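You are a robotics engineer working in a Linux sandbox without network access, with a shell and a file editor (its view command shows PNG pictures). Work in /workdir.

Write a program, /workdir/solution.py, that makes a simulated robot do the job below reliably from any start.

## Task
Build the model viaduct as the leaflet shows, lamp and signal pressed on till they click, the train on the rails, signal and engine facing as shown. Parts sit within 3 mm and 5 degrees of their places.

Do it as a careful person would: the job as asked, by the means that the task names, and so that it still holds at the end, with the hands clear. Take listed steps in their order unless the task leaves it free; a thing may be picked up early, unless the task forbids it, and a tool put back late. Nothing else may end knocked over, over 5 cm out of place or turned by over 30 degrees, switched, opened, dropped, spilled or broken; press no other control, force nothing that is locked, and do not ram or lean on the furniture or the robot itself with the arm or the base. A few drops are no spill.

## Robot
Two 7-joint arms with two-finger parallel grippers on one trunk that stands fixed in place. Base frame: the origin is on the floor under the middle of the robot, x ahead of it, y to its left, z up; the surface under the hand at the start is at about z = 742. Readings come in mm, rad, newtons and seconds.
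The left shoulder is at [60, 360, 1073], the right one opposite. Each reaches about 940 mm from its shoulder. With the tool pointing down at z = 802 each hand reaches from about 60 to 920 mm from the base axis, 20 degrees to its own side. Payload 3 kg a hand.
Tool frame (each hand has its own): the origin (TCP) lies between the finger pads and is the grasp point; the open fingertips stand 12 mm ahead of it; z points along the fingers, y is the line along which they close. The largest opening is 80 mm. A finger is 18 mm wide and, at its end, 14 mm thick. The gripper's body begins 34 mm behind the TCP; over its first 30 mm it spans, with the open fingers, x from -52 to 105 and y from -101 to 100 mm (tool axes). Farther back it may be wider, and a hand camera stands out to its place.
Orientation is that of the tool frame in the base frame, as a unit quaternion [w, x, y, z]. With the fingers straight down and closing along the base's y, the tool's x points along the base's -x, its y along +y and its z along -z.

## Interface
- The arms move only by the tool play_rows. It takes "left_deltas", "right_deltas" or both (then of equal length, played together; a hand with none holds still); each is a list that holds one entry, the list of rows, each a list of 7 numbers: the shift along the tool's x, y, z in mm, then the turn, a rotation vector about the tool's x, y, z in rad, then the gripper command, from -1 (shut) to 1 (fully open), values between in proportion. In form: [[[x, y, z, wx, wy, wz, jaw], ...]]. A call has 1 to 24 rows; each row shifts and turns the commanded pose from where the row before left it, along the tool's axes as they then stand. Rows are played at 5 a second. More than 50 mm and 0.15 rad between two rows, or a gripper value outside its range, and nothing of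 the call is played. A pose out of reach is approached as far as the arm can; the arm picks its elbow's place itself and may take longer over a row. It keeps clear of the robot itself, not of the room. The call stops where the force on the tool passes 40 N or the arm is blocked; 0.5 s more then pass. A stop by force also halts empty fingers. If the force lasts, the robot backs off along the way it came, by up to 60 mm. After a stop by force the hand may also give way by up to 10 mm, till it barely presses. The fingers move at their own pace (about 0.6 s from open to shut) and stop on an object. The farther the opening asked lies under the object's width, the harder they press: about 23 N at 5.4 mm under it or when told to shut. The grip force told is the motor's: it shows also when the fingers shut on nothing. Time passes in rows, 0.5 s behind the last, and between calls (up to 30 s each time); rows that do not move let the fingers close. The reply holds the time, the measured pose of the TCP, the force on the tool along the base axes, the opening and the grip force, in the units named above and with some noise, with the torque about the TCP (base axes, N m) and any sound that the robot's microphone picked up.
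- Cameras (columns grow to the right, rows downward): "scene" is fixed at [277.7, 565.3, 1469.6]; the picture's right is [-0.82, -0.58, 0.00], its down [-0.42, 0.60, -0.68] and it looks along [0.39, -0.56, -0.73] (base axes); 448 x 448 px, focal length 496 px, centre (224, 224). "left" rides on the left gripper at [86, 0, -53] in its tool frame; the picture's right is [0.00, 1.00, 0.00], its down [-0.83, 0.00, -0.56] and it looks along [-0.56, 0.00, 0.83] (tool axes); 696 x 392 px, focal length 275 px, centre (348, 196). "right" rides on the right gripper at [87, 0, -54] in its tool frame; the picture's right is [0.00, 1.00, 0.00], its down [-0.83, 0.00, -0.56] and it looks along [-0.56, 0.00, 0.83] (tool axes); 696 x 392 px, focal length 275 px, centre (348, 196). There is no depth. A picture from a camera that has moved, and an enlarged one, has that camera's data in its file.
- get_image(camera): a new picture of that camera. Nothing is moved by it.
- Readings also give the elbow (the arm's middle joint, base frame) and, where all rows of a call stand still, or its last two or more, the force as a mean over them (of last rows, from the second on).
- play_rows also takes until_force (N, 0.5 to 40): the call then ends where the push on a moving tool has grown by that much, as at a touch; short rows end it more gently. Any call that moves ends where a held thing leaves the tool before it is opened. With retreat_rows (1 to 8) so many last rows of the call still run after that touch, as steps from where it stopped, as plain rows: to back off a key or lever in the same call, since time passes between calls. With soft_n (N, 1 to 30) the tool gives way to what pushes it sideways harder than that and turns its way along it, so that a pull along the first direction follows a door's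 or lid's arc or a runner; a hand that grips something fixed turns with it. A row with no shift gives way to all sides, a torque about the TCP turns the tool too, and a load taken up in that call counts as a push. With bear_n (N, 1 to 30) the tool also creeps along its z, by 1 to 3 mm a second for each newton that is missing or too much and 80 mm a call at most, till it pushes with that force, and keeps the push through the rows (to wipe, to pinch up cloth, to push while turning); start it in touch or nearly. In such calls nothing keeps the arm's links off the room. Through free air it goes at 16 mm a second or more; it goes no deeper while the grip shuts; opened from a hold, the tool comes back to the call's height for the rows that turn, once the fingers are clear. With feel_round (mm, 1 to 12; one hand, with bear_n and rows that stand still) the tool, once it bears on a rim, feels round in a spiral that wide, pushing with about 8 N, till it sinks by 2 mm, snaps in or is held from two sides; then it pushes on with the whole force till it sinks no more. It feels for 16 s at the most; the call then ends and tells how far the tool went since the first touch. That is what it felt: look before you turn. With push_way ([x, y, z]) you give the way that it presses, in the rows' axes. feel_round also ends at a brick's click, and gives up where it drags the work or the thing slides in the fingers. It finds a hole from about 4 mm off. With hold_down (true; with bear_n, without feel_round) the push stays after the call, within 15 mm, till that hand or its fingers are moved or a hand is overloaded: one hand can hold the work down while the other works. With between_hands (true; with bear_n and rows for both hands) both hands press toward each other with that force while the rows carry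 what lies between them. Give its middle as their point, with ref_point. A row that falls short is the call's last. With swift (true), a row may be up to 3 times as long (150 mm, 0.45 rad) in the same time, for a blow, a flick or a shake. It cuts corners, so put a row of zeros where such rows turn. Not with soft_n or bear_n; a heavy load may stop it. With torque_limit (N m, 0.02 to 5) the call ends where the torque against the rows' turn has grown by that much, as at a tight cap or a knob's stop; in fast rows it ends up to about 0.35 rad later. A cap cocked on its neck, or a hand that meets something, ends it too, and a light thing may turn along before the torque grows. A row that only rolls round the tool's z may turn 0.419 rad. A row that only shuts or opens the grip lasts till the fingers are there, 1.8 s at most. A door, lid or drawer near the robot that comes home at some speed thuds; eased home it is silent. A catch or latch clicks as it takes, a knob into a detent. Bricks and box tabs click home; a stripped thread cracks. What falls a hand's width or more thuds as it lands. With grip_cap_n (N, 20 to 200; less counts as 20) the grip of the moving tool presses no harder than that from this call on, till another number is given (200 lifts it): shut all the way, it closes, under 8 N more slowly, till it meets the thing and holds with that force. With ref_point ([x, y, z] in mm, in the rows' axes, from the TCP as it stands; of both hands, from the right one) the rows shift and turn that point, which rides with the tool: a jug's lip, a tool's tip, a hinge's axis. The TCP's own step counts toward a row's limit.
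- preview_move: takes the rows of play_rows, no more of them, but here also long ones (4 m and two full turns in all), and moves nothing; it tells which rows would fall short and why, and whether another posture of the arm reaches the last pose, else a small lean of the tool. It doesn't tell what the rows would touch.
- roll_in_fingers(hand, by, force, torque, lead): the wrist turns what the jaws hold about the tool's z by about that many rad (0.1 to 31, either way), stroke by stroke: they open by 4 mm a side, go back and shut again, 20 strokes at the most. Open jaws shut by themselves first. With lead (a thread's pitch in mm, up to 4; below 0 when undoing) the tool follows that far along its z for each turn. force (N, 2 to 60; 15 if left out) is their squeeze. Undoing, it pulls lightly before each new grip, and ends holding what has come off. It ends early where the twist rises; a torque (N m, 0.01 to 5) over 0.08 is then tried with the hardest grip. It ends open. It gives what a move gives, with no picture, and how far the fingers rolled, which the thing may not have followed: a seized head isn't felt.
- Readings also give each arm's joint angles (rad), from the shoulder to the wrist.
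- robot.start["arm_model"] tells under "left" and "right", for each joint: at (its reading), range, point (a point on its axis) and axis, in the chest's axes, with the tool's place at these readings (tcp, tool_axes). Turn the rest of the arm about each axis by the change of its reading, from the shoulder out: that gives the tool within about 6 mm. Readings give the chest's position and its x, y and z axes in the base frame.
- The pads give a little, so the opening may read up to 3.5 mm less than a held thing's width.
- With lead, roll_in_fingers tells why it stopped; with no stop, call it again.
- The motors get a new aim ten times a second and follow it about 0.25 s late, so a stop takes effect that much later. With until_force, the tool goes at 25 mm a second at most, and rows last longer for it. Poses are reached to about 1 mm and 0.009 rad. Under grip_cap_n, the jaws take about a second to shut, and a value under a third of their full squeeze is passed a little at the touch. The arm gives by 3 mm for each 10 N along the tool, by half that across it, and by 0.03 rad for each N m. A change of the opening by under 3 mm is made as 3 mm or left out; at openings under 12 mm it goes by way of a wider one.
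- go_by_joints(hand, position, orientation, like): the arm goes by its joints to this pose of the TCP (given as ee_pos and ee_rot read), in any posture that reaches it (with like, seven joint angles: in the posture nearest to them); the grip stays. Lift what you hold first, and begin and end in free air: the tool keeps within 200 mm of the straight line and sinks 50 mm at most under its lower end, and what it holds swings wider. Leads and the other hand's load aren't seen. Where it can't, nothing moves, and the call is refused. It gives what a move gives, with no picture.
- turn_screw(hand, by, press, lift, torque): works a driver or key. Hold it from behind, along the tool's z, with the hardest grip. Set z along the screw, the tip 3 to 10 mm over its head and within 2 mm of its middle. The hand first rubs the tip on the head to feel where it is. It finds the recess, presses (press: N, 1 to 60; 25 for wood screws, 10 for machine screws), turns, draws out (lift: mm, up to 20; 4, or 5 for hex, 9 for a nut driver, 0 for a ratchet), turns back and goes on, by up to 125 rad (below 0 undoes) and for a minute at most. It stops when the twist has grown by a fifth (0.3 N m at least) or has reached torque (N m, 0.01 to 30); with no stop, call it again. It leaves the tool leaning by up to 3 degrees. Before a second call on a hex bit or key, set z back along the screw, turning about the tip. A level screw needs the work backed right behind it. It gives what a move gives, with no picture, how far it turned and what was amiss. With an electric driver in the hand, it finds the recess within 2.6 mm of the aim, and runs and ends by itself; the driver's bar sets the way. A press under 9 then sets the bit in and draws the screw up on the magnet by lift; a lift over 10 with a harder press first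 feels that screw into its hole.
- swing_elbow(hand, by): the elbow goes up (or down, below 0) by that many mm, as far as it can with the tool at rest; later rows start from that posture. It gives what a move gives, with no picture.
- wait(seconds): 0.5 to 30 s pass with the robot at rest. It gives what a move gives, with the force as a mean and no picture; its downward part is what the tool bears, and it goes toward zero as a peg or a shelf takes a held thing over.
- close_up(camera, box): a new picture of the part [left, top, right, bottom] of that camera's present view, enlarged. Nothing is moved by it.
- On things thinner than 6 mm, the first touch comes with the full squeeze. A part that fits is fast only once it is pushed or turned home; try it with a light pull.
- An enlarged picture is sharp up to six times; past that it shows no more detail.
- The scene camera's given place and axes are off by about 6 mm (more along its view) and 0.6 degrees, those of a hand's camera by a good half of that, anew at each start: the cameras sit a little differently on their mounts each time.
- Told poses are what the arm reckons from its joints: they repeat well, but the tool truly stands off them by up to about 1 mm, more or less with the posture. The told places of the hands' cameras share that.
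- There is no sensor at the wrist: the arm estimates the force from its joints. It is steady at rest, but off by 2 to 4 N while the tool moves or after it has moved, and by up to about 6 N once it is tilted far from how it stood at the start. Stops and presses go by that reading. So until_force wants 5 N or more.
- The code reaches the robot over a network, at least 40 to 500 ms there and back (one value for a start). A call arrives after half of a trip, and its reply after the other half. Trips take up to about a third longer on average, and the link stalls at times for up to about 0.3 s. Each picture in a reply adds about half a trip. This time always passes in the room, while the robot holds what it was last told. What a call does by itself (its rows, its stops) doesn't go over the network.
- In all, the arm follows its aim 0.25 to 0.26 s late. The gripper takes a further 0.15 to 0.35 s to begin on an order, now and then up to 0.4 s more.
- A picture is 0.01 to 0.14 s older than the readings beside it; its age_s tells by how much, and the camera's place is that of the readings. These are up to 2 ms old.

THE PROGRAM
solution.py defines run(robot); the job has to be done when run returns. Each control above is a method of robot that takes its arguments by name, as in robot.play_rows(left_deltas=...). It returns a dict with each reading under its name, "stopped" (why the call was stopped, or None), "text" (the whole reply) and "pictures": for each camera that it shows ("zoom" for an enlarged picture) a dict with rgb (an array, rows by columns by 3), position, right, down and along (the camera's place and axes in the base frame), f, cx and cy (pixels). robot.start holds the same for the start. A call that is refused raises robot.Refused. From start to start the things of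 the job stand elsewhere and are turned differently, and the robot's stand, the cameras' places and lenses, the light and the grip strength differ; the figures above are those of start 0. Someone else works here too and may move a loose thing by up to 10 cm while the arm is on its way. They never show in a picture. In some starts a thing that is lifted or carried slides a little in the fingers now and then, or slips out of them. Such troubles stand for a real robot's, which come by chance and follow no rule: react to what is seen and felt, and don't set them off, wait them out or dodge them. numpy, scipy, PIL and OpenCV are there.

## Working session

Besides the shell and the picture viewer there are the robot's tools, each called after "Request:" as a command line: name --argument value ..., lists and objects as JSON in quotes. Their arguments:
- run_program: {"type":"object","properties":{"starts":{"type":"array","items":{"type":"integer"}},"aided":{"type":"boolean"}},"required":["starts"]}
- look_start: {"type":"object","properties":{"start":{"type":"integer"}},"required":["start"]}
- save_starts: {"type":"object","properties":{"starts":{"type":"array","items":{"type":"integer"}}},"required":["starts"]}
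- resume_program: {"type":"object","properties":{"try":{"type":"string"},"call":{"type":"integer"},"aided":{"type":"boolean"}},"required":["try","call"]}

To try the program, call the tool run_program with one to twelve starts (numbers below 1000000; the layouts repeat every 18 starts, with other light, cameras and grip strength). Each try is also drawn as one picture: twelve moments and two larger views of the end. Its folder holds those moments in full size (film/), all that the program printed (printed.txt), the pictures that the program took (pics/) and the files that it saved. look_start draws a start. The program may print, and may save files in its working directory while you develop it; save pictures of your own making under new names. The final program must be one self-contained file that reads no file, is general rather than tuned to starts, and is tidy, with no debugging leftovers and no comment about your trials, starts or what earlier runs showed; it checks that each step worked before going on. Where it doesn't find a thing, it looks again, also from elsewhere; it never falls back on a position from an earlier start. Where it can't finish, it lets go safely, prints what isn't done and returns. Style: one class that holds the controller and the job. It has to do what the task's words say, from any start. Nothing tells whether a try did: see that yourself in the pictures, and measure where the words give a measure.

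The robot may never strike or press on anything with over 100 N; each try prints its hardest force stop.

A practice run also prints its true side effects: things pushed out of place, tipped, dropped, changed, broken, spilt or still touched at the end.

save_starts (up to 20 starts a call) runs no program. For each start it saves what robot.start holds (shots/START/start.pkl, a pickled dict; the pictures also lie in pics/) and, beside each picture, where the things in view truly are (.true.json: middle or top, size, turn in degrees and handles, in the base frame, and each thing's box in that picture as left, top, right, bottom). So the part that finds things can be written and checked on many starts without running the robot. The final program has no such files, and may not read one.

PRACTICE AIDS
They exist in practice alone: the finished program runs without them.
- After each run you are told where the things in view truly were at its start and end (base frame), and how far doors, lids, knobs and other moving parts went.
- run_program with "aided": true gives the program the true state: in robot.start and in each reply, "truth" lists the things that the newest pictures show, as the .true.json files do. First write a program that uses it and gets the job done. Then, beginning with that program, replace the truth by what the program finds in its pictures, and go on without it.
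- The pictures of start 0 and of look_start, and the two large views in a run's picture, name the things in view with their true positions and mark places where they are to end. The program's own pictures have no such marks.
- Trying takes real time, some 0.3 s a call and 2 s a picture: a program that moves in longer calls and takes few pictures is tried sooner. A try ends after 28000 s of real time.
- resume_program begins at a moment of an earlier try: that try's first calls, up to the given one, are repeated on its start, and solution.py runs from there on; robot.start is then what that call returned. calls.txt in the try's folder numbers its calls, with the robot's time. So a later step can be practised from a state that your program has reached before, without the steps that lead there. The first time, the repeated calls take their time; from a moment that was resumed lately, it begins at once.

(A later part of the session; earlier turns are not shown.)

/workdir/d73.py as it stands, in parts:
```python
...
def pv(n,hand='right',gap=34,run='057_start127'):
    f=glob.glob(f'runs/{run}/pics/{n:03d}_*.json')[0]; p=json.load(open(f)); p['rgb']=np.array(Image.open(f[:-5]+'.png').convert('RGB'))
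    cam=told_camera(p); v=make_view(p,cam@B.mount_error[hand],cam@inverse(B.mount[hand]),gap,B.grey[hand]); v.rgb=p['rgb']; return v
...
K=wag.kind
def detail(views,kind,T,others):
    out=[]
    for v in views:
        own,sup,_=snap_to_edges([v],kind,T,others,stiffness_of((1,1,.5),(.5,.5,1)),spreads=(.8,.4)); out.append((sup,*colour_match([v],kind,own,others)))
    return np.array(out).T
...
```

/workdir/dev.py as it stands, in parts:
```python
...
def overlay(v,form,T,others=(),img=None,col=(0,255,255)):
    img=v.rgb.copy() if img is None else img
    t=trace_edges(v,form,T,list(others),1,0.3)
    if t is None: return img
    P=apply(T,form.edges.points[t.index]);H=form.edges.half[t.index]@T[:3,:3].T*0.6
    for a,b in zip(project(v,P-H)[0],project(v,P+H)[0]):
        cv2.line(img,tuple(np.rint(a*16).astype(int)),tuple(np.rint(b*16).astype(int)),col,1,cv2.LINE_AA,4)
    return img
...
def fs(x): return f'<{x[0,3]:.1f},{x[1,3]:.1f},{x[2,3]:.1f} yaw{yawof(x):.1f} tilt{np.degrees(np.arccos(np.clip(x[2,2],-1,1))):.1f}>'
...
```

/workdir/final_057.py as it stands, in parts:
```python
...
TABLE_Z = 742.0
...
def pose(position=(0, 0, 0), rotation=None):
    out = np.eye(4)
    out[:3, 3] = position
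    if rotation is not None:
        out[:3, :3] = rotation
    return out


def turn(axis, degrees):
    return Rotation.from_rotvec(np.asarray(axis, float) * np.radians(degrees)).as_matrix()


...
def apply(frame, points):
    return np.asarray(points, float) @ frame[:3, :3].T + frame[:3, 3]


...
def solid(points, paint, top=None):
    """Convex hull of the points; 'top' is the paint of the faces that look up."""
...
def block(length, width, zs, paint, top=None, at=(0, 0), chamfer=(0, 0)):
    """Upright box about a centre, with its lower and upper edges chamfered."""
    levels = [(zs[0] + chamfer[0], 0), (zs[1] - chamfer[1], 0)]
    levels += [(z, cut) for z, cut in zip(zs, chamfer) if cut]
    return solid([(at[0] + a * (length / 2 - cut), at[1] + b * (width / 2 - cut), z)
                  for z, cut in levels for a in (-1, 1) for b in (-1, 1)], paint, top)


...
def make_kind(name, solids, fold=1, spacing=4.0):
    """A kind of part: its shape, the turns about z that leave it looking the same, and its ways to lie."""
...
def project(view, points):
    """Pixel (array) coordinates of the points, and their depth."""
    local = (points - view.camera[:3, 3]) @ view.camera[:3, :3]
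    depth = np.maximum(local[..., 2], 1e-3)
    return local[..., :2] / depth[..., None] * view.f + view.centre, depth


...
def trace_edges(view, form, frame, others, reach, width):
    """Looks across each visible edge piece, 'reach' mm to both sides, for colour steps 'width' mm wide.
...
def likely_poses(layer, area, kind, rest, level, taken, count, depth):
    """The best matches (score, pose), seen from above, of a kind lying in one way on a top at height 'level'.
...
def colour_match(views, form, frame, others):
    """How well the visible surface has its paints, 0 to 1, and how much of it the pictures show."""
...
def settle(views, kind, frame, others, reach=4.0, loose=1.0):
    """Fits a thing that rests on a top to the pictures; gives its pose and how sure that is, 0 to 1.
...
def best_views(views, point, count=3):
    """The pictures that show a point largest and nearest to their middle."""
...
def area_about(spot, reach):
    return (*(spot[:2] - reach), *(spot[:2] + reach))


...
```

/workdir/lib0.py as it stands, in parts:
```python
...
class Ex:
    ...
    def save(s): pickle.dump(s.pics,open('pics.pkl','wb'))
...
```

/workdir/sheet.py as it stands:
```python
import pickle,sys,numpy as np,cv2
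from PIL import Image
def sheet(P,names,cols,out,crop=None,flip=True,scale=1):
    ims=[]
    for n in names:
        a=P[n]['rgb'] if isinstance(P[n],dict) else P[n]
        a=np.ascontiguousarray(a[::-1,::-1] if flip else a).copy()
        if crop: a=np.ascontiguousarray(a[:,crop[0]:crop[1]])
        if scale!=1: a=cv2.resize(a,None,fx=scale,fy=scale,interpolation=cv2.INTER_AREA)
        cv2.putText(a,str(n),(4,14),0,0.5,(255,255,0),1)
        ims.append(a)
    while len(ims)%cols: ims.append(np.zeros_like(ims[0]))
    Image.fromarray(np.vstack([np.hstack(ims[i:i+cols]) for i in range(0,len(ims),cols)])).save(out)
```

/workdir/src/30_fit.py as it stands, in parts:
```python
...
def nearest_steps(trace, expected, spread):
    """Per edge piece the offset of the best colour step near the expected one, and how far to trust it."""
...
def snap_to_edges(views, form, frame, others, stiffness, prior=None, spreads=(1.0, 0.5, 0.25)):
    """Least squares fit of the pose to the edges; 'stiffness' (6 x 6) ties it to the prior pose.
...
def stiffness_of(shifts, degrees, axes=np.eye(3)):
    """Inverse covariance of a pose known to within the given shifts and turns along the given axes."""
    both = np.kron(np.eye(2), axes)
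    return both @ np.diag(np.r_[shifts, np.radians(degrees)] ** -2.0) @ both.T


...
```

```bash
cd /workdir && cat > d75.py <<'E'
from d73 import *
ims={}
for ns in ((566,568,570,574),(822,825,828,830)):
    V=[pv(n) for n in ns]; spot=np.array([456,-58,755.])
    T0=pose((439.7,-63.9,752.3),turn(Z,-73.4)@turn(X,-90))
    if np.linalg.norm(apply(T0,K.centre)-spot)>12: T0=pose((439.7,-63.9,752.3),turn(Z,-73.4)@turn(X,90))
    T,s=settle(V,K,T0,[],loose=5); T,s=settle(V,K,T,[],3,5); print(fs(T),s,apply(T,K.centre)); print(detail(V,K,T,[]))
    area=area_about(spot,K.radius+45); layer=cache(partial(plan_layer,V,area))
    for rest in K.rests:
        print('rest',rest[2,:3])
        for score,fr in likely_poses(layer,area,K,rest,TABLE_Z,[],12,6.5)[:5]:
            print('   ',fs(fr),apply(fr,K.centre),'%.2f'%score,np.array(colour_match(best_views(V,apply(fr,K.centre)),K,fr,[])))
    for n,v in zip(ns,V):
        t=trace_edges(v,K,T,[],1,0.3); img=overlay(v,K,T,[]); c=project(v,apply(T,K.centre))[0].astype(int)
        ims[str(n)]=np.hstack([cv2.resize(i[c[1]-65:c[1]+65,c[0]-75:c[0]+75],None,fx=3,fy=3,interpolation=cv2.INTER_CUBIC) for i in (v.rgb,img)])
Image.fromarray(np.vstack([np.hstack(list(ims.values())[i:i+2]) for i in (0,2,4)])).save('v/fit.png')
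E
python d75.py; sed -n 798,868p final_057.py; sed -n 166,200p final_057.py; sed -n 529,636p final_057.py
```

```text
<441.8,-63.4,750.0 yaw-73.3 tilt80.4> 0.3751772441636653 [454.31 -59.64 752.19]
[[0.68 0.62 0.58 0.7 ]
 [0.87 0.77 0.82 0.74]
 [1.   1.   1.   1.  ]]
rest [0. 0. 1.]
    <452.5,-59.5,742.0 yaw103.8 tilt0.0> [452.46 -59.54 755.2 ] 0.25 [0.37 1.  ]
    <428.5,-57.5,742.0 yaw13.8 tilt0.0> [428.46 -57.54 755.2 ] 0.13 [0.31 1.  ]
    <452.5,-13.5,742.0 yaw90.0 tilt0.0> [452.46 -13.54 755.2 ] 0.10 [0.42 1.  ]
    <444.5,-25.5,742.0 yaw6.9 tilt0.0> [444.46 -25.54 755.2 ] 0.08 [0.44 1.  ]
    <452.5,-103.5,742.0 yaw83.1 tilt0.0> [ 452.46 -103.54  755.2 ] 0.06 [0.3 1. ]
rest [-1.    0.   -0.01]
    <435.5,-61.8,764.5 yaw-170.0 tilt90.8> [448.46 -59.54 764.29] 0.02 [0.44 1.  ]
    <477.5,-53.2,764.5 yaw10.0 tilt90.8> [464.46 -55.54 764.29] 0.02 [0.44 1.  ]
    <433.5,-49.2,764.5 yaw170.0 tilt90.8> [446.46 -51.54 764.29] 0.01 [0.33 1.  ]
    <437.5,-59.2,764.5 yaw170.0 tilt90.8> [450.46 -61.54 764.29] 0.01 [0.39 1.  ]
    <447.5,-53.2,764.5 yaw10.0 tilt90.8> [434.46 -55.54 764.29] 0.00 [0.2 1. ]
rest [-0. -1.  0.]
    <441.6,-62.7,754.0 yaw-76.2 tilt90.0> [454.46 -59.54 753.95] 0.21 [0.66 1.  ]
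    <477.3,-54.4,754.0 yaw103.8 tilt90.0> [464.46 -57.54 753.95] 0.20 [0.66 1.  ]
    <475.3,-46.0,754.0 yaw124.6 tilt90.0> [464.46 -53.54 753.95] 0.07 [0.61 1.  ]
    <454.8,-64.9,754.0 yaw110.8 tilt90.0> [442.46 -69.54 753.95] 0.01 [0.21 1.  ]
    <481.3,-16.7,754.0 yaw76.2 tilt90.0> [468.46 -13.54 753.95] 0.01 [0.3 1. ]
rest [-0.  0. -1.]
    <480.5,-53.5,768.4 yaw-83.1 tilt180.0> [480.46 -53.54 755.2 ] 0.08 [0.5 1. ]
    <478.5,-7.5,768.4 yaw-90.0 tilt180.0> [478.46  -7.54 755.2 ] 0.03 [0.3 1. ]
    <448.5,-61.5,768.4 yaw-69.2 tilt180.0> [448.46 -61.54 755.2 ] 0.03 [0.27 1.  ]
    <476.5,-99.5,768.4 yaw-76.2 tilt180.0> [476.46 -99.54 755.2 ] 0.02 [0.26 1.  ]
    <518.5,-113.5,768.4 yaw-152.3 tilt180.0> [ 518.46 -113.54  755.2 ] 0.01 [0.15 1.  ]
<440.1,-63.8,751.6 yaw-73.8 tilt88.2> 0.30917997771690964 [452.74 -60.13 751.98]
[[0.65 0.6  0.54 0.65]
 [0.52 0.76 0.68 0.81]
 [1.   1.   1.   1.  ]]
rest [0. 0. 1.]
    <454.5,-59.5,742.0 yaw103.8 tilt0.0> [454.46 -59.54 755.2 ] 0.27 [0.69 1.  ]
    <430.5,-63.5,742.0 yaw13.8 tilt0.0> [430.46 -63.54 755.2 ] 0.11 [0.26 1.  ]
    <452.5,-13.5,742.0 yaw90.0 tilt0.0> [452.46 -13.54 755.2 ] 0.11 [0.34 1.  ]
    <444.5,-25.5,742.0 yaw6.9 tilt0.0> [444.46 -25.54 755.2 ] 0.09 [0.42 1.  ]
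    <454.5,-103.5,742.0 yaw83.1 tilt0.0> [ 454.46 -103.54  755.2 ] 0.08 [0.27 1.  ]
rest [-1.    0.   -0.01]
    <477.5,-53.2,764.5 yaw10.0 tilt90.8> [464.46 -55.54 764.29] 0.04 [0.42 1.  ]
    <439.0,-66.1,764.5 yaw-150.0 tilt90.8> [450.46 -59.54 764.29] 0.02 [0.41 1.  ]
    <437.5,-59.2,764.5 yaw170.0 tilt90.8> [450.46 -61.54 764.29] 0.01 [0.35 1.  ]
    <433.5,-49.2,764.5 yaw170.0 tilt90.8> [446.46 -51.54 764.29] 0.01 [0.28 1.  ]
    <473.7,2.5,764.5 yaw0.0 tilt90.8> [460.46   2.46 764.29] 0.00 [0.14 1.  ]
rest [-0. -1.  0.]
    <477.3,-54.4,754.0 yaw103.8 tilt90.0> [464.46 -57.54 753.95] 0.19 [0.59 1.  ]
    <441.6,-62.7,754.0 yaw-76.2 tilt90.0> [454.46 -59.54 753.95] 0.18 [0.66 1.  ]
    <475.3,-48.0,754.0 yaw124.6 tilt90.0> [464.46 -55.54 753.95] 0.06 [0.51 1.  ]
    <491.7,-7.5,754.0 yaw90.0 tilt90.0> [478.46  -7.54 753.95] 0.01 [0.18 1.  ]
    <479.7,-13.5,754.0 yaw90.0 tilt90.0> [466.46 -13.54 753.95] 0.01 [0.24 1.  ]
rest [-0.  0. -1.]
    <478.5,-53.5,768.4 yaw-83.1 tilt180.0> [478.46 -53.54 755.2 ] 0.07 [0.29 1.  ]
    <478.5,-7.5,768.4 yaw-90.0 tilt180.0> [478.46  -7.54 755.2 ] 0.02 [0.29 1.  ]
    <486.5,-87.5,768.4 yaw-166.2 tilt180.0> [486.46 -87.54 755.2 ] 0.02 [0.39 1.  ]
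    <500.5,-25.5,768.4 yaw180.0 tilt180.0> [500.46 -25.54 755.2 ] 0.01 [0.48 1.  ]
    <500.5,-3.5,768.4 yaw180.0 tilt180.0> [500.46  -3.54 755.2 ] 0.01 [0.29 1.  ]


def look_from_above(kind, rest):
    """A few surface points with their paint, and edge points with their direction, that show from above."""
    back = inverse(rest)
    eye = apply(back, 5000 * Z)
    up = back[:3, 2]
    faces, edges = kind.faces, kind.edges
    spots = np.flatnonzero((faces.normals @ up > 0.5) & (faces.points @ up + rest[2, 3] < 100))
    for slant in (X, -X, Y, -Y):
        spots = spots[~hidden(kind.planes, faces.points[spots], apply(back, 5000 * Z + 1200 * slant))]
    tops = (edges.normals @ up > 0.2).sum(1)
    flat = np.abs(unit(edges.half) @ up) < 0.9
    showing = (tops == 1) | (tops == 2) & (edges.crisp == 1)
    lines = np.flatnonzero(flat & showing & (edges.points @ up + rest[2, 3] < 100))
    lines = lines[~hidden(kind.planes, edges.points[lines], eye)]
    random = np.random.default_rng(0)
    spots = random.permutation(spots)[:40]
    length = np.linalg.norm(edges.half[lines], axis=1)
    lines = random.choice(lines, min(len(lines), 70), replace=False, p=length / length.sum())
    points, along = edges.points[lines], edges.half[lines]
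    if kind.name == 'track' and rest[2, 2] > 0.9:
        points, along = np.vstack([points[:40], SLEEPERS]), np.vstack([along[:40], [Y] * len(SLEEPERS)])
    along = along @ rest[:3, :3].T
    return (apply(rest, faces.points[spots]), in_daylight(faces.paints[spots], faces.normals[spots] @ up),
            apply(rest, points), np.arctan2(along[:, 1], along[:, 0]) + np.pi / 2)


def likely_poses(layer, area, kind, rest, level, taken, count, depth):
    """The best matches (score, pose), seen from above, of a kind lying in one way on a top at height 'level'.

    Where its two ends differ, each third of the headings has its own best matches, so that both ways round are kept.
    """
    spots, paints, lines, normals = look_from_above(kind, rest)
    reach = np.linalg.norm(np.vstack([spots, lines])[:, :2], axis=1).max()
    pad = int(reach / CELL) + 2
    maps = {}

    def padded(z, paint):
        key = (4 * round((level + z) / 4), paint)
        if key not in maps:
            colours, edges, seen = layer(key[0])
            image = edges if paint is None else np.where(seen > 0, likeness(colours, paint), 0.5)[..., None]
            maps[key] = np.pad(image.transpose(2, 0, 1), ((0, 0), (pad, pad), (pad, pad))).astype(np.float32)
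        return maps[key]

    rows, columns = layer(4 * round(level / 4))[2].shape
    reversible = any(angle_between(pose(rotation=turn(Z, 180)) @ rest, rest @ twin) < 20 for twin in kind.symmetry)
    sectors, span = (1, 180) if reversible else (3, 360)
    best, best_yaw = np.zeros((2, sectors, rows, columns), np.float32)
    for yaw in np.arange(0, span - 0.1, 90 / int(np.clip(0.55 * reach, 9, 90))):
        rotation, sector = turn(Z, yaw)[:2, :2] / CELL, int(sectors * yaw / span)
        colour, edge = np.zeros((2, rows, columns), np.float32)
        for (i, j), z, paint in zip(np.rint(spots[:, :2] @ rotation.T).astype(int) + pad, spots[:, 2], paints):
            colour += padded(z, paint)[0, i:i + rows, j:j + columns]
        for (i, j), z, angle in zip(np.rint(lines[:, :2] @ rotation.T).astype(int) + pad,
                                    lines[:, 2], 2 * (normals + np.radians(yaw))):
            cosine, sine = padded(z, None)[:, i:i + rows, j:j + columns]
            edge += cv2.addWeighted(cosine, np.cos(angle), sine, np.sin(angle), 0)
        score = edge * colour ** 2
        best_yaw[sector, score > best[sector]] = yaw
        np.maximum(best[sector], score, out=best[sector])
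    peaks = np.argwhere((best == ndimage.maximum_filter(best, (1, 9, 9))) & (best > 0))
    peaks = peaks[np.argsort(-best[tuple(peaks.T)])][:10 * count * sectors]
    matches = ((best[s, i, j] / len(lines) / len(spots) ** 2,
                pose((area[0] + CELL * i, area[1] + CELL * j, level), turn(Z, best_yaw[s, i, j])) @ rest)
               for s, i, j in peaks)
    return list(islice((match for match in matches if not overlaps(kind, match[1], taken, depth)), count * sectors))


def overlaps(kind, frame, bodies, depth=2.5):
def edge_samples(solids, planes, spacing):
    """Short pieces of the edges that show: middle, half length as a vector, both face normals, crispness."""
    def occupant(points):
        inside = clearance(planes, points) < 0
        return np.where(inside.any(1), inside.argmax(1), -1)

    rows, source = [], []
    for number, s in enumerate(solids):
        for i, j, f, g in s.edges:
            a, b = s.points[i], s.points[j]
            count = max(1, round(np.linalg.norm(b - a) / spacing))
            share = (np.arange(count) + 0.5) / count
            middles = a + np.outer(share, b - a)
            normals = s.planes[[f, g], :3]
            buried, seamless, repainted = np.ones(count, bool), np.zeros(count, bool), np.zeros(count, bool)
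            for face, normal, other in ((f, *normals), (g, *normals[::-1])):
                onward = 0.2 * unit(other - normal * (other @ normal))
                covered = occupant(middles - onward + 0.05 * normal) >= 0
                buried &= covered
                beyond = occupant(middles + onward - 0.05 * normal)
                flush = (beyond >= 0) & (occupant(middles + onward + 0.05 * normal) < 0) & ~covered
                for k in np.flatnonzero(flush):
                    neighbour = solids[beyond[k]]
                    same = neighbour.paints[np.argmax(neighbour.planes[:, :3] @ normal)] == s.paints[face]
                    seamless[k] |= same or beyond[k] < number
                    repainted[k] |= not same
            crisp = 1.0 if s.paints[f] != s.paints[g] else 0.5 * (normals[0] @ normals[1] < 0.5)
            for k in np.flatnonzero(~buried & ~seamless):
                rows.append([*middles[k], *(b - a) * 0.42 / count, *normals.ravel(), max(crisp, repainted[k])])
                source.append((number, i, j, share[k]))
    rows = np.array(rows)
    return SimpleNamespace(points=rows[:, :3], half=rows[:, 3:6], normals=rows[:, 6:12].reshape(-1, 2, 3),
                           crisp=rows[:, 12], source=source)




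def trace_edges(view, form, frame, others, reach, width):
    """Looks across each visible edge piece, 'reach' mm to both sides, for colour steps 'width' mm wide.

    Gives per piece its step strength at evenly spaced offsets, and how a move of the shape shifts it.
    """
    edges = form.edges
    points = apply(frame, edges.points)
    half = edges.half @ frame[:3, :3].T
    ray = unit(points - view.camera[:3, 3])
    facing = np.einsum('nkj,nj->nk', edges.normals, ray @ frame[:3, :3]) < 0
    weight = np.where(facing.all(1), edges.crisp, facing.any(1))
    across = np.cross(half, ray)
    weight = weight * np.minimum(np.linalg.norm(across, axis=1), 2.0)
    pixels, depth = project(view, points)
    keep = np.flatnonzero((weight > 0.1) & in_picture(view, pixels, 4) & (depth > 20))
    keep = keep[unblocked(view, points[keep], [*((member, frame @ place) for member, place in form.members), *others])]
    if len(keep) == 0:
        return None
    points, half, across, pixels = points[keep], half[keep], unit(across[keep]), pixels[keep]
    pixel_size = np.median(depth[keep]) / view.f
    step = max(0.7 * pixel_size, width / 3)
    wide = max(2, round(width / step))
    count = max(4, round(reach / step))
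    offsets = np.arange(-count - wide, count + wide + 1) * step
    along = (project(view, points + half)[0] - pixels)[:, None, None]
    sideways = (project(view, points + across)[0] - pixels)[:, None, None]
    grid = pixels[:, None, None] + offsets[:, None, None] * sideways + np.linspace(-1, 1, 7)[:, None] * along
    profile = log_light(lookup(view.image, grid)).mean(2)
    kernel = np.sin(np.linspace(-np.pi, np.pi, 2 * wide + 3))[1:-1]
    change = ndimage.correlate1d(profile, kernel / kernel.clip(0).sum(), axis=1)[:, wide:-wide]
    brighter = change.mean(2, keepdims=True)
    strength = np.sqrt(brighter[..., 0] ** 2 + 3 * ((change - brighter) ** 2).sum(2))
    lever = points - apply(frame, form.centre)
    return SimpleNamespace(strength=strength, offsets=offsets[wide:-wide], step=step, weight=weight[keep],
                           jacobian=np.hstack([across, np.cross(lever, across)]), index=keep, pixels=pixels)


def trace_all(views, form, frame, others, reach, width):
    traces = [trace_edges(view, form, frame, others, reach, width) for view in views]
    return [trace for trace in traces if trace is not None]


def nearest_steps(trace, expected, spread):
    """Per edge piece the offset of the best colour step near the expected one, and how far to trust it."""
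    s = trace.strength
    peak = (s[:, 1:-1] >= s[:, :-2]) & (s[:, 1:-1] > s[:, 2:])
    bend = np.minimum(s[:, :-2] - 2 * s[:, 1:-1] + s[:, 2:], -1e-6)
    where = trace.offsets[1:-1] + trace.step * (0.5 * (s[:, :-2] - s[:, 2:]) / bend).clip(-0.5, 0.5)
    clear = s[:, 1:-1] ** 2 / (s[:, 1:-1] ** 2 + 0.07 ** 2)
    nearness = 1 / (1 + ((where - expected[:, None]) / spread) ** 2) ** 2
    best = (peak * clear * nearness * s[:, 1:-1] ** 0.3).argmax(1)
    rows = np.arange(len(s))
    return where[rows, best], (peak * clear * nearness)[rows, best]


def slide_to_edges(views, form, frame, others, moves, reach):
    """Tries all combinations of the moves (twists at their largest) and keeps the one that suits the edges best."""
    traces = trace_all(views, form, frame, others, 1.6 * reach, max(0.6, reach / 5))
    if not traces:
        return frame
    twists = np.array(list(product(np.linspace(-1, 1, 15), repeat=len(moves)))) @ moves
    score = 0
    for trace in traces:
        clear = trace.strength / (trace.strength + 0.12)
        clear -= clear.mean(1, keepdims=True)
        column = np.rint((twists @ trace.jacobian.T - trace.offsets[0]) / trace.step).astype(int)
        score = score + clear[np.arange(len(clear)), column.clip(0, clear.shape[1] - 1)] @ trace.weight
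    return twisted(frame, twists[np.argmax(score)], apply(frame, form.centre))


def share_found(form, traces, found):
    """The share of the edges that were found; those of each direction count, so that a few long lines won't do."""
    weight = np.concatenate([trace.weight for trace in traces])
    direction = np.abs(form.edges.half[np.concatenate([trace.index for trace in traces])]).argmax(1)
    amount = np.bincount(direction, weight)
    share = (np.bincount(direction, weight * found) + 2 * np.average(found, weights=weight)) / (amount + 2)
    return np.exp(np.average(np.log(share + 0.01), weights=amount ** 0.35))


def snap_to_edges(views, form, frame, others, stiffness, prior=None, spreads=(1.0, 0.5, 0.25)):
    """Least squares fit of the pose to the edges; 'stiffness' (6 x 6) ties it to the prior pose.

    Gives the pose, the share of the edges that were found, and the information matrix of the fit.
    """
    prior = frame if prior is None else prior
    support, information = 0.0, np.zeros((6, 6))
    for spread in spreads:
        traces = trace_all(views, form, frame, others, 3 * spread, 0.6 * spread)
        if not traces:
            break
        centre = apply(frame, form.centre)
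        drift = np.r_[centre - apply(prior, form.centre), rotation_between(prior, frame)]
        twist = np.zeros(6)
        for _ in range(5):
            information, pull, found = np.zeros((6, 6)), np.zeros(6), []
            for trace in traces:
                noise = max(spread, 1.2 * trace.step)
                where, trust = nearest_steps(trace, trace.jacobian @ twist, noise)
                weighted = trace.jacobian.T * (trust * trace.weight) / (4 * noise ** 2)
                information += weighted @ trace.jacobian
                pull += weighted @ where
                found.append(np.minimum(1, 2.5 * trust))
            twist = np.linalg.solve(information + stiffness, pull - stiffness @ drift)
        frame = twisted(frame, twist, centre)
        support = share_found(form, traces, np.concatenate(found))
    return frame, support, information
```

View /workdir/v/fit.png

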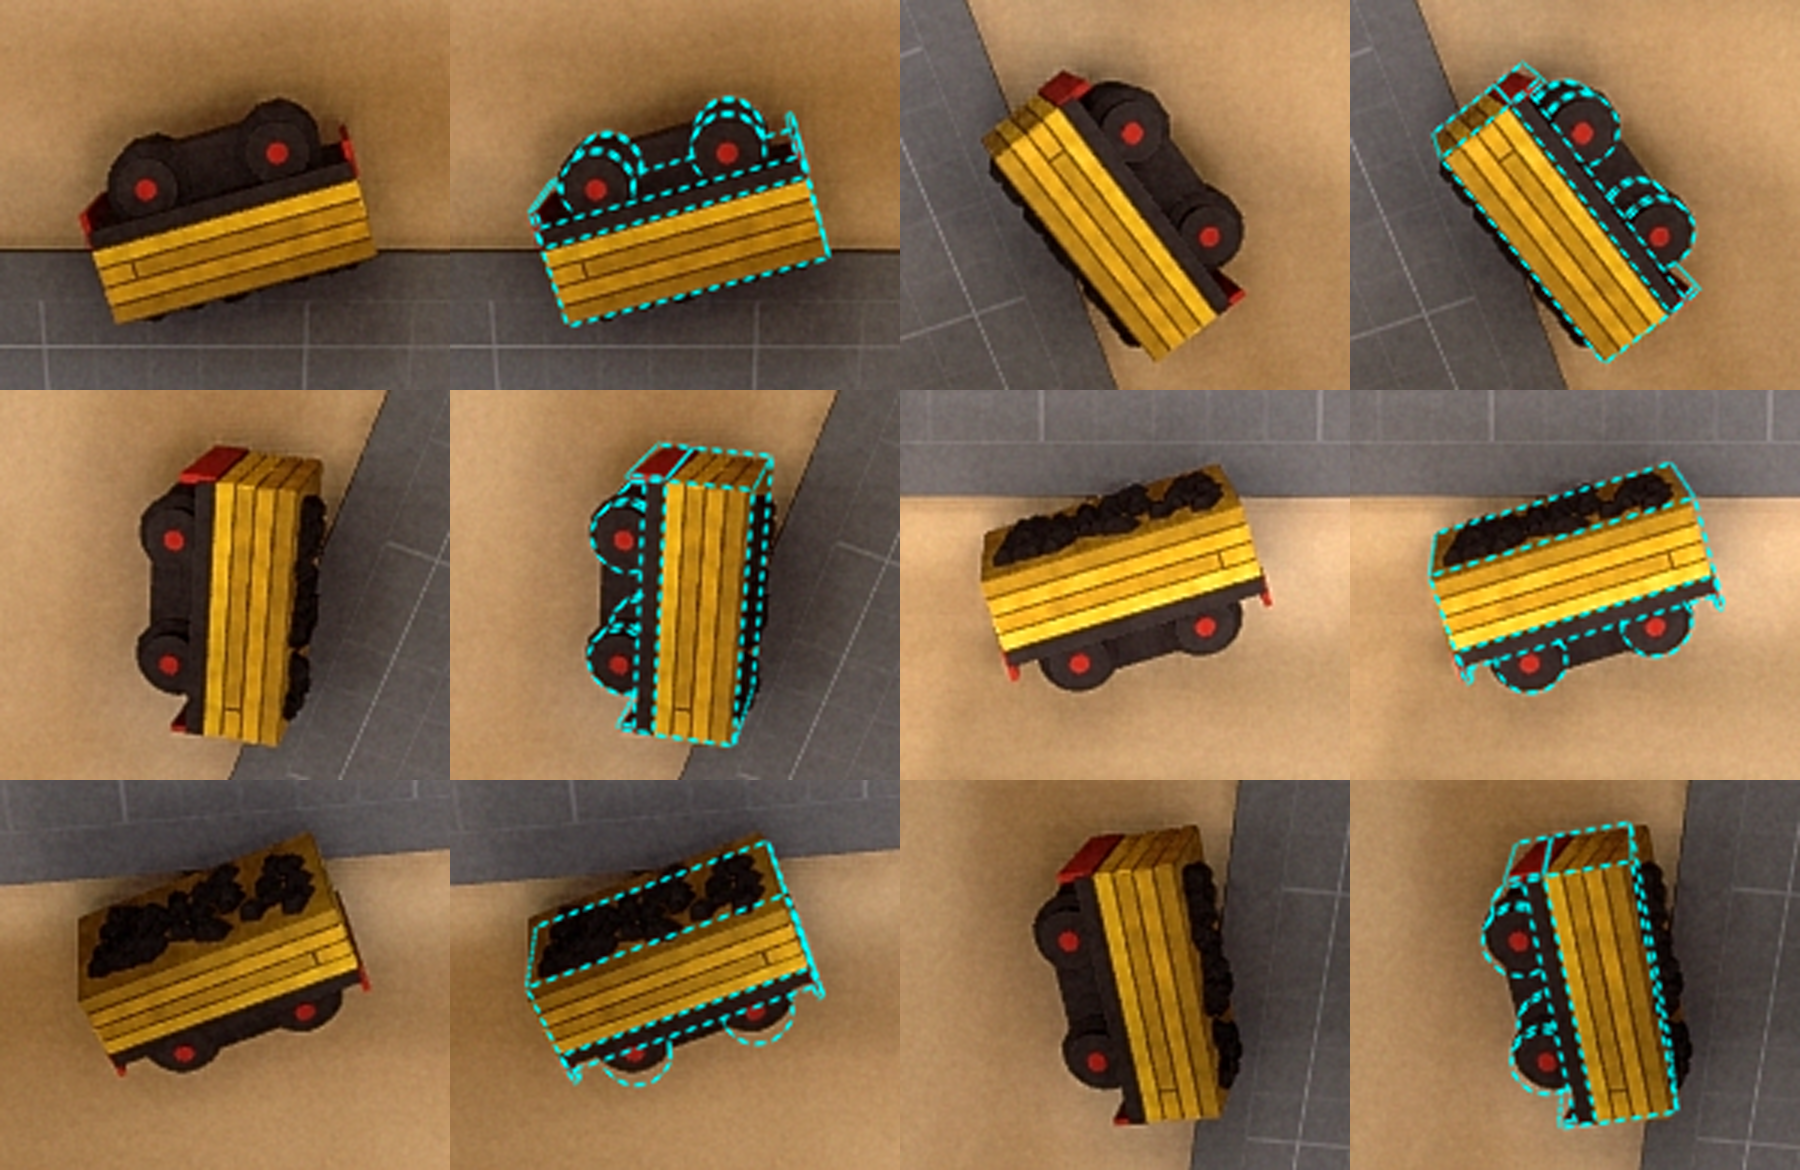

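```bash
cd /workdir && sed -n 375,385p final_057.py; cat ed.py | head -30; cat > d76.py <<'E'
from d73 import *
import itertools
sets=[[pv(n) for n in ns] for ns in ((566,568,570,574),(822,825,828,830))]
def wh(xs,r,y,t):
    rim=[(r*np.cos(a),side,r+r*np.sin(a)) for a in np.radians(range(0,360,30)) for side in(-t,t)]
    return [solid(np.add((x,yy,0),rim),'black') for x in xs for yy in(-y,y)]
def mk(L=22,Wd=12.6,z0=3,r=6,y=7.5,t=1.2,wx=11,zb=9.2,zr=6.3,frame=True):
    S=[block(43.8,23.9,(zb,12.6),'black'),block(44.2,23.9,(12.6,26.4),'yellow','load'),*wh((-wx,wx),r,y,t),*(block(1,22.2,(zr,12.5),'scarlet',at=(x,0)) for x in(-21.8,21.8))]
    if frame: S.append(block(L,Wd,(z0,zb),'black'))
    return make_kind('wagon',S,2,3)
T0=pose((441.8,-63.4,750),turn(Z,-73.3)@turn(X,-80))
if np.linalg.norm(apply(T0,K.centre)-(454,-60,752))>8: T0=pose((441.8,-63.4,750),turn(Z,-73.3)@turn(X,80))
def score(**k):
    Kd=mk(**k); out=[]
    for V in sets:
        T,s=settle(V,Kd,T0,[],3,5); T,s=settle(V,Kd,T,[],2,5); out.append(s)
    return np.mean(out),T,Kd
if __name__=='__main__':
    print('now',score(frame=False)[0]); P=dict(L=22,Wd=12.6,z0=3,r=6,y=7.5,t=1.2,wx=11,zb=9.2,zr=6.3)
    print('frame',score(**P)[0])
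    for key,vals in dict(z0=(1,2,2.5,3,4,5),L=(18,22,26,30,34),Wd=(8,10,12.6),r=(5.4,5.7,6,6.3),y=(7,7.5,8,8.5),t=(.8,1.2,1.6,2),wx=(10.5,11,11.5,12),zb=(8.6,9.2,9.8),zr=(5.7,6.3,7,7.6)).items():
        sc=[score(**{**P,key:v})[0] for v in vals]; print(key,vals,np.array(sc),flush=True)
        if key in('z0','L','Wd'): P[key]=vals[int(np.argmax(sc))]
    s,T,Kd=score(**P); print(P,s,fs(T)); ims={}
    for n,v in enumerate(sets[1]+sets[0][:2]):
        img=overlay(v,Kd,T,[]); c=project(v,apply(T,K.centre))[0].astype(int)
        ims[str(n)]=np.hstack([cv2.resize(i[c[1]-65:c[1]+65,c[0]-75:c[0]+75],None,fx=3,fy=3,interpolation=cv2.INTER_CUBIC) for i in ((255*(v.rgb/255.)**.55).astype(np.uint8),img)])
    Image.fromarray(np.vstack([np.hstack(list(ims.values())[i:i+2]) for i in (0,2,4)])).save('v/fit.png')
E
time python d76.py
python - <<'E'
from PIL import Image; import numpy as np,glob
fs=[glob.glob(f'/workdir/runs/{r}/pics/{n}_*.png')[0] for r,n in (('058_start133',713),('058_start133',722))]
import os
L=sorted(glob.glob('/workdir/runs/057_start127/pics/8[3-9]*_zoom.png'))[1:7]; print(L)
ims=[(255*(np.array(Image.open(f).convert('RGB'))/255.)**.55).astype(np.uint8) for f in fs+L[:4]]
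Image.fromarray(np.vstack([np.hstack(ims[i:i+2]) for i in (0,2,4)])).save('/workdir/v/und.png')
E
```

```text
def engine_solids():
    roof = [(x, side * y, z) for x in (-25.9, -8.9) for side in (-1, 1) for y, z in ((12.4, 36.3), (6.5, 38.7))]
    return [block(52.6, 24, (10.8, 13.6), 'black'), block(30, 12.6, (4, 10.8), 'black'), *wheels((-13, 13)),
            box((-24.7, -9.9), (-12.3, 12.3), (13.6, 36.3), 'green'), solid(roof, 'black'),
            box((-9.9, 14), (-12, 12), (13.6, 23.9), 'green'),
            lathe([(7.6, -9.9), (7.6, 18)], 'green', (0, 23.2), 12, True),
            lathe([(7.6, 18), (7.6, 24.7)], 'black', (0, 23.2), 12, True),
            lathe([(3.8, 29), (3.8, 33.2), (1.9, 35.2)], 'brass', (4, 0)),
            lathe([(2.2, 29), (2.9, 39)], 'black', (21.2, 0)),
            *(block(0.7, 22.1, (7.8, 13.5), 'scarlet', at=(x, 0)) for x in (-26.65, 26.65))]
import re
def sub(f,a,b,n=1):
    s=open(f).read(); assert s.count(a)>=1,(f,a); s=s.replace(a,b) if n==0 else s.replace(a,b,n); open(f,'w').write(s)
def redef(f,name,new):
    """replace a top-level function or a method by name"""
    s=open(f).read(); m=re.search(r'^( *)def '+name+r'\(',s,re.M); assert m,name; ind=m.group(1)
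    e=re.compile(r'\n\n+(?= {0,%d}[^ \n])'%len(ind)).search(s,m.end()); end=e.start() if e else len(s)
    open(f,'w').write(s[:m.start()]+new.strip('\n')+(s[end:] if e else '\n'))
H,S,K,T,F,A,G,J=('src/'+n+'.py' for n in ('00_head','10_solids','20_kit','30_fit','35_find','40_arm','50_grasp','60_job'))
now 0.3839322368830346
frame 0.36450366473937784
z0 (1, 2, 2.5, 3, 4, 5) [0.39 0.38 0.37 0.36 0.38 0.39]
L (18, 22, 26, 30, 34) [0.39 0.39 0.39 0.39 0.37]
Wd (8, 10, 12.6) [0.39 0.39 0.39]
r (5.4, 5.7, 6, 6.3) [0.41 0.39 0.39 0.39]
y (7, 7.5, 8, 8.5) [0.4  0.39 0.38 0.37]
t (0.8, 1.2, 1.6, 2) [0.39 0.39 0.4  0.38]
wx (10.5, 11, 11.5, 12) [0.39 0.39 0.39 0.39]
zb (8.6, 9.2, 9.8) [0.39 0.39 0.4 ]
zr (5.7, 6.3, 7, 7.6) [0.38 0.39 0.41 0.42]
{'L': 30, 'Wd': 12.6, 'z0': 1, 'r': 6, 'y': 7.5, 't': 1.2, 'wx': 11, 'zb': 9.2, 'zr': 6.3} 0.3938377102586604 <442.2,-63.2,749.2 yaw-73.6 tilt78.5>
['/workdir/runs/057_start127/pics/836_zoom.png', '/workdir/runs/057_start127/pics/838_zoom.png', '/workdir/runs/057_start127/pics/841_zoom.png', '/workdir/runs/057_start127/pics/843_zoom.png', '/workdir/runs/057_start127/pics/847_zoom.png', '/workdir/runs/057_start127/pics/853_zoom.png']
real	0m17.457s
user	0m30.867s
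sys	0m0.116s
```

View /workdir/v/und.png

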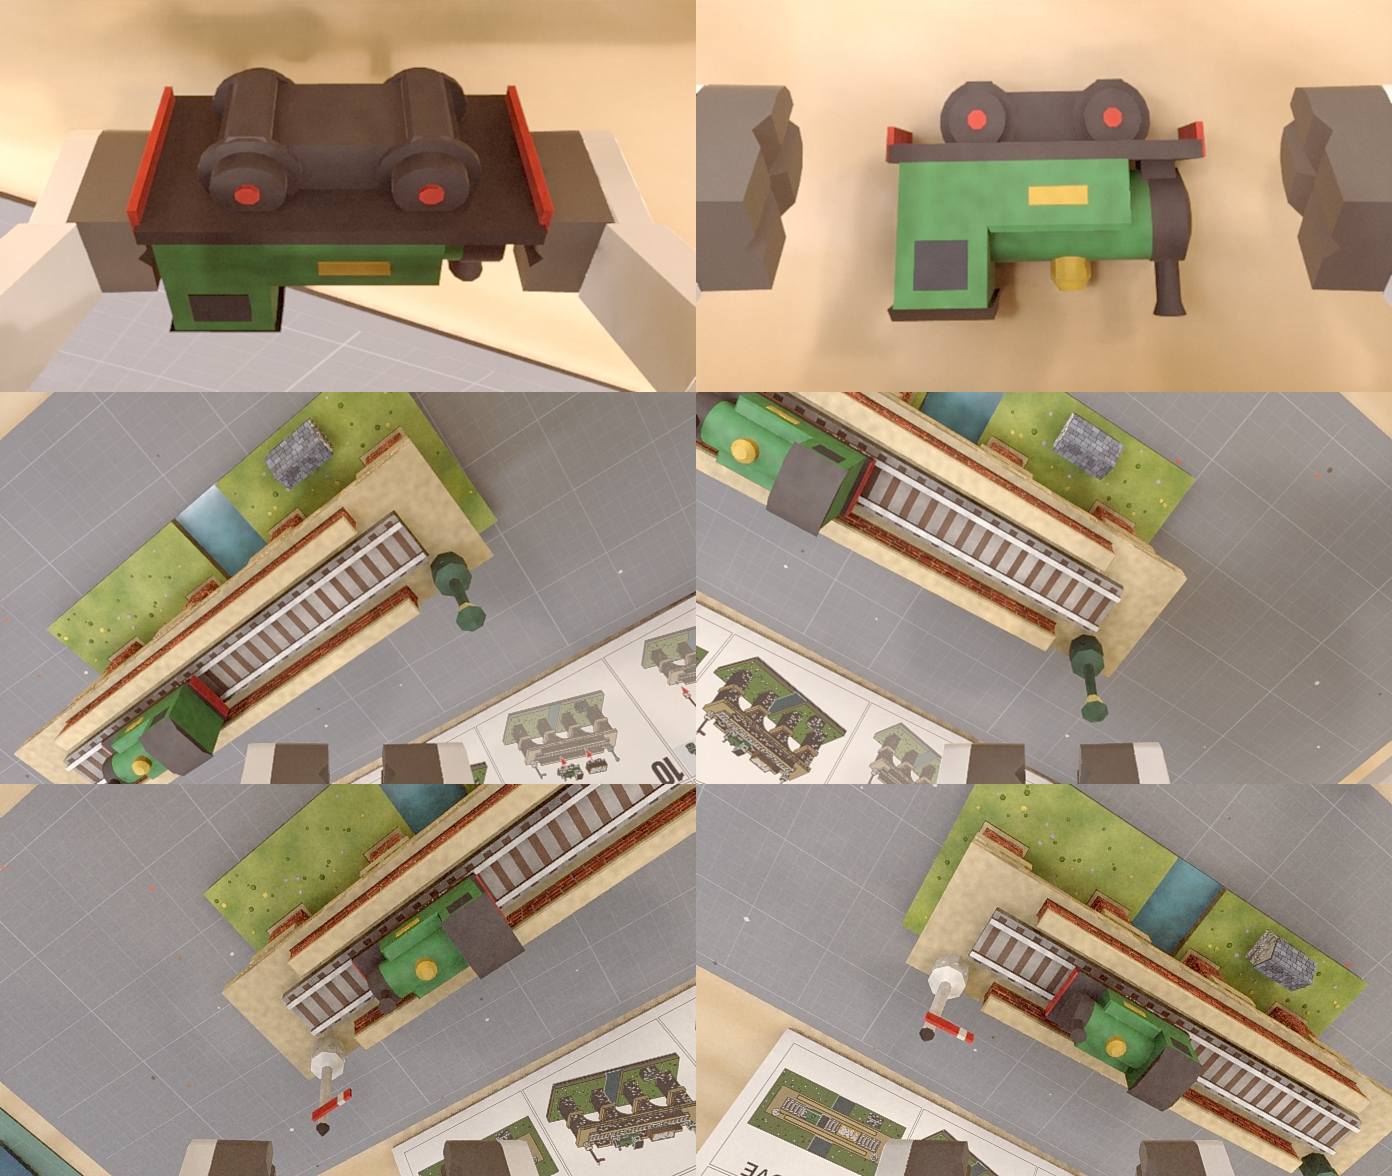

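```bash
cd /workdir && cat > d77.py <<'E'
from d76 import *
import dev
def variant(Kd,crease,wheel):
    e=Kd.edges; num=np.array([s[0] for s in e.source]); black=np.array([set(Kd.solids[n].paints)=={'black'} for n in num])
    isw=np.array([len(Kd.solids[n].points)>20 for n in num])&black
    if crease: e.crisp=np.where(black&(e.crisp==.5),0,e.crisp)
    keep=np.ones(len(num),bool)
    if wheel: keep=~(isw&(e.points[:,2]>wheel))
    Kd.edges=SimpleNamespace(points=e.points[keep],half=e.half[keep],normals=e.normals[keep],crisp=e.crisp[keep],source=[s for s,k in zip(e.source,keep) if k])
    return Kd
for P in (dict(frame=False),dict(L=24,z0=3),dict(L=24,z0=3,r=5.5,zr=7.3),dict(L=24,z0=3,r=5.5,zr=7.3,zb=9.7)):
    for crease,wheel in ((0,0),(1,0),(1,5)):
        Kd=variant(mk(**P),crease,wheel); out=[]
        for V in sets:
            T,s=settle(V,Kd,T0,[],3,5); T,s=settle(V,Kd,T,[],2,5); out.append(s)
        print(P,crease,wheel,np.array(out),fs(T),detail(V,Kd,T,[])[0])
# which edges are missed
Kd=mk(L=24,z0=3); ims=[]
for V in sets:
    T,s=settle(V,Kd,T0,[],3,5); T,s=settle(V,Kd,T,[],2,5)
    for v in V[:3]:
        own=snap_to_edges([v],Kd,T,[],stiffness_of((1,1,.5),(.5,.5,1)),spreads=(.8,.4))[0]
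        t=trace_edges(v,Kd,own,[],1.2,.24); w,tr=nearest_steps(t,np.zeros(len(t.index)),max(.4,1.2*t.step)); c=project(v,apply(T,K.centre))[0].astype(int)
        img=cv2.resize((255*(v.rgb/255.)**.6).astype(np.uint8)[c[1]-65:c[1]+65,c[0]-75:c[0]+75],None,fx=4,fy=4,interpolation=cv2.INTER_CUBIC)
        for p,q,ww in zip(t.pixels,tr,t.weight):
            cv2.circle(img,tuple(np.rint((p-c+(75,65)+.5)*4).astype(int)),int(1+1.5*ww),(0,255,0) if q>.25 else (255,0,255),-1)
        ims.append(img)
Image.fromarray(np.vstack([np.hstack(ims[:3]),np.hstack(ims[3:])])).save('v/fit.png')
E
python d77.py
```

```text
{'frame': False} 0 0 [0.37 0.4 ] <442.1,-63.3,749.3 yaw-73.5 tilt78.9> [0.69 0.74 0.6  0.69]
{'frame': False} 1 0 [0.37 0.4 ] <442.1,-63.3,749.3 yaw-73.6 tilt78.8> [0.7  0.74 0.6  0.7 ]
{'frame': False} 1 5 [0.39 0.4 ] <442.1,-63.3,749.3 yaw-73.5 tilt78.9> [0.7  0.73 0.6  0.7 ]
{'L': 24, 'z0': 3} 0 0 [0.36 0.37] <442.0,-63.2,749.4 yaw-73.5 tilt79.2> [0.7  0.7  0.59 0.62]
{'L': 24, 'z0': 3} 1 0 [0.36 0.37] <442.0,-63.3,749.4 yaw-73.4 tilt79.2> [0.71 0.71 0.59 0.63]
{'L': 24, 'z0': 3} 1 5 [0.4  0.37] <442.1,-63.3,749.4 yaw-73.4 tilt79.2> [0.7  0.71 0.59 0.62]
{'L': 24, 'z0': 3, 'r': 5.5, 'zr': 7.3} 0 0 [0.42 0.43] <442.2,-63.3,749.6 yaw-73.6 tilt78.8> [0.68 0.71 0.66 0.75]
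{'L': 24, 'z0': 3, 'r': 5.5, 'zr': 7.3} 1 0 [0.44 0.42] <442.2,-63.3,749.6 yaw-73.6 tilt78.7> [0.67 0.71 0.66 0.74]
{'L': 24, 'z0': 3, 'r': 5.5, 'zr': 7.3} 1 5 [0.44 0.4 ] <442.0,-63.3,749.6 yaw-73.5 tilt79.3> [0.7  0.72 0.65 0.66]
{'L': 24, 'z0': 3, 'r': 5.5, 'zr': 7.3, 'zb': 9.7} 0 0 [0.46 0.45] <442.0,-63.4,749.9 yaw-73.4 tilt79.4> [0.75 0.71 0.69 0.75]
{'L': 24, 'z0': 3, 'r': 5.5, 'zr': 7.3, 'zb': 9.7} 1 0 [0.49 0.45] <442.0,-63.4,749.9 yaw-73.4 tilt79.5> [0.75 0.72 0.71 0.75]
{'L': 24, 'z0': 3, 'r': 5.5, 'zr': 7.3, 'zb': 9.7} 1 5 [0.48 0.45] <442.0,-63.4,749.8 yaw-73.4 tilt79.3> [0.75 0.72 0.69 0.73]
```

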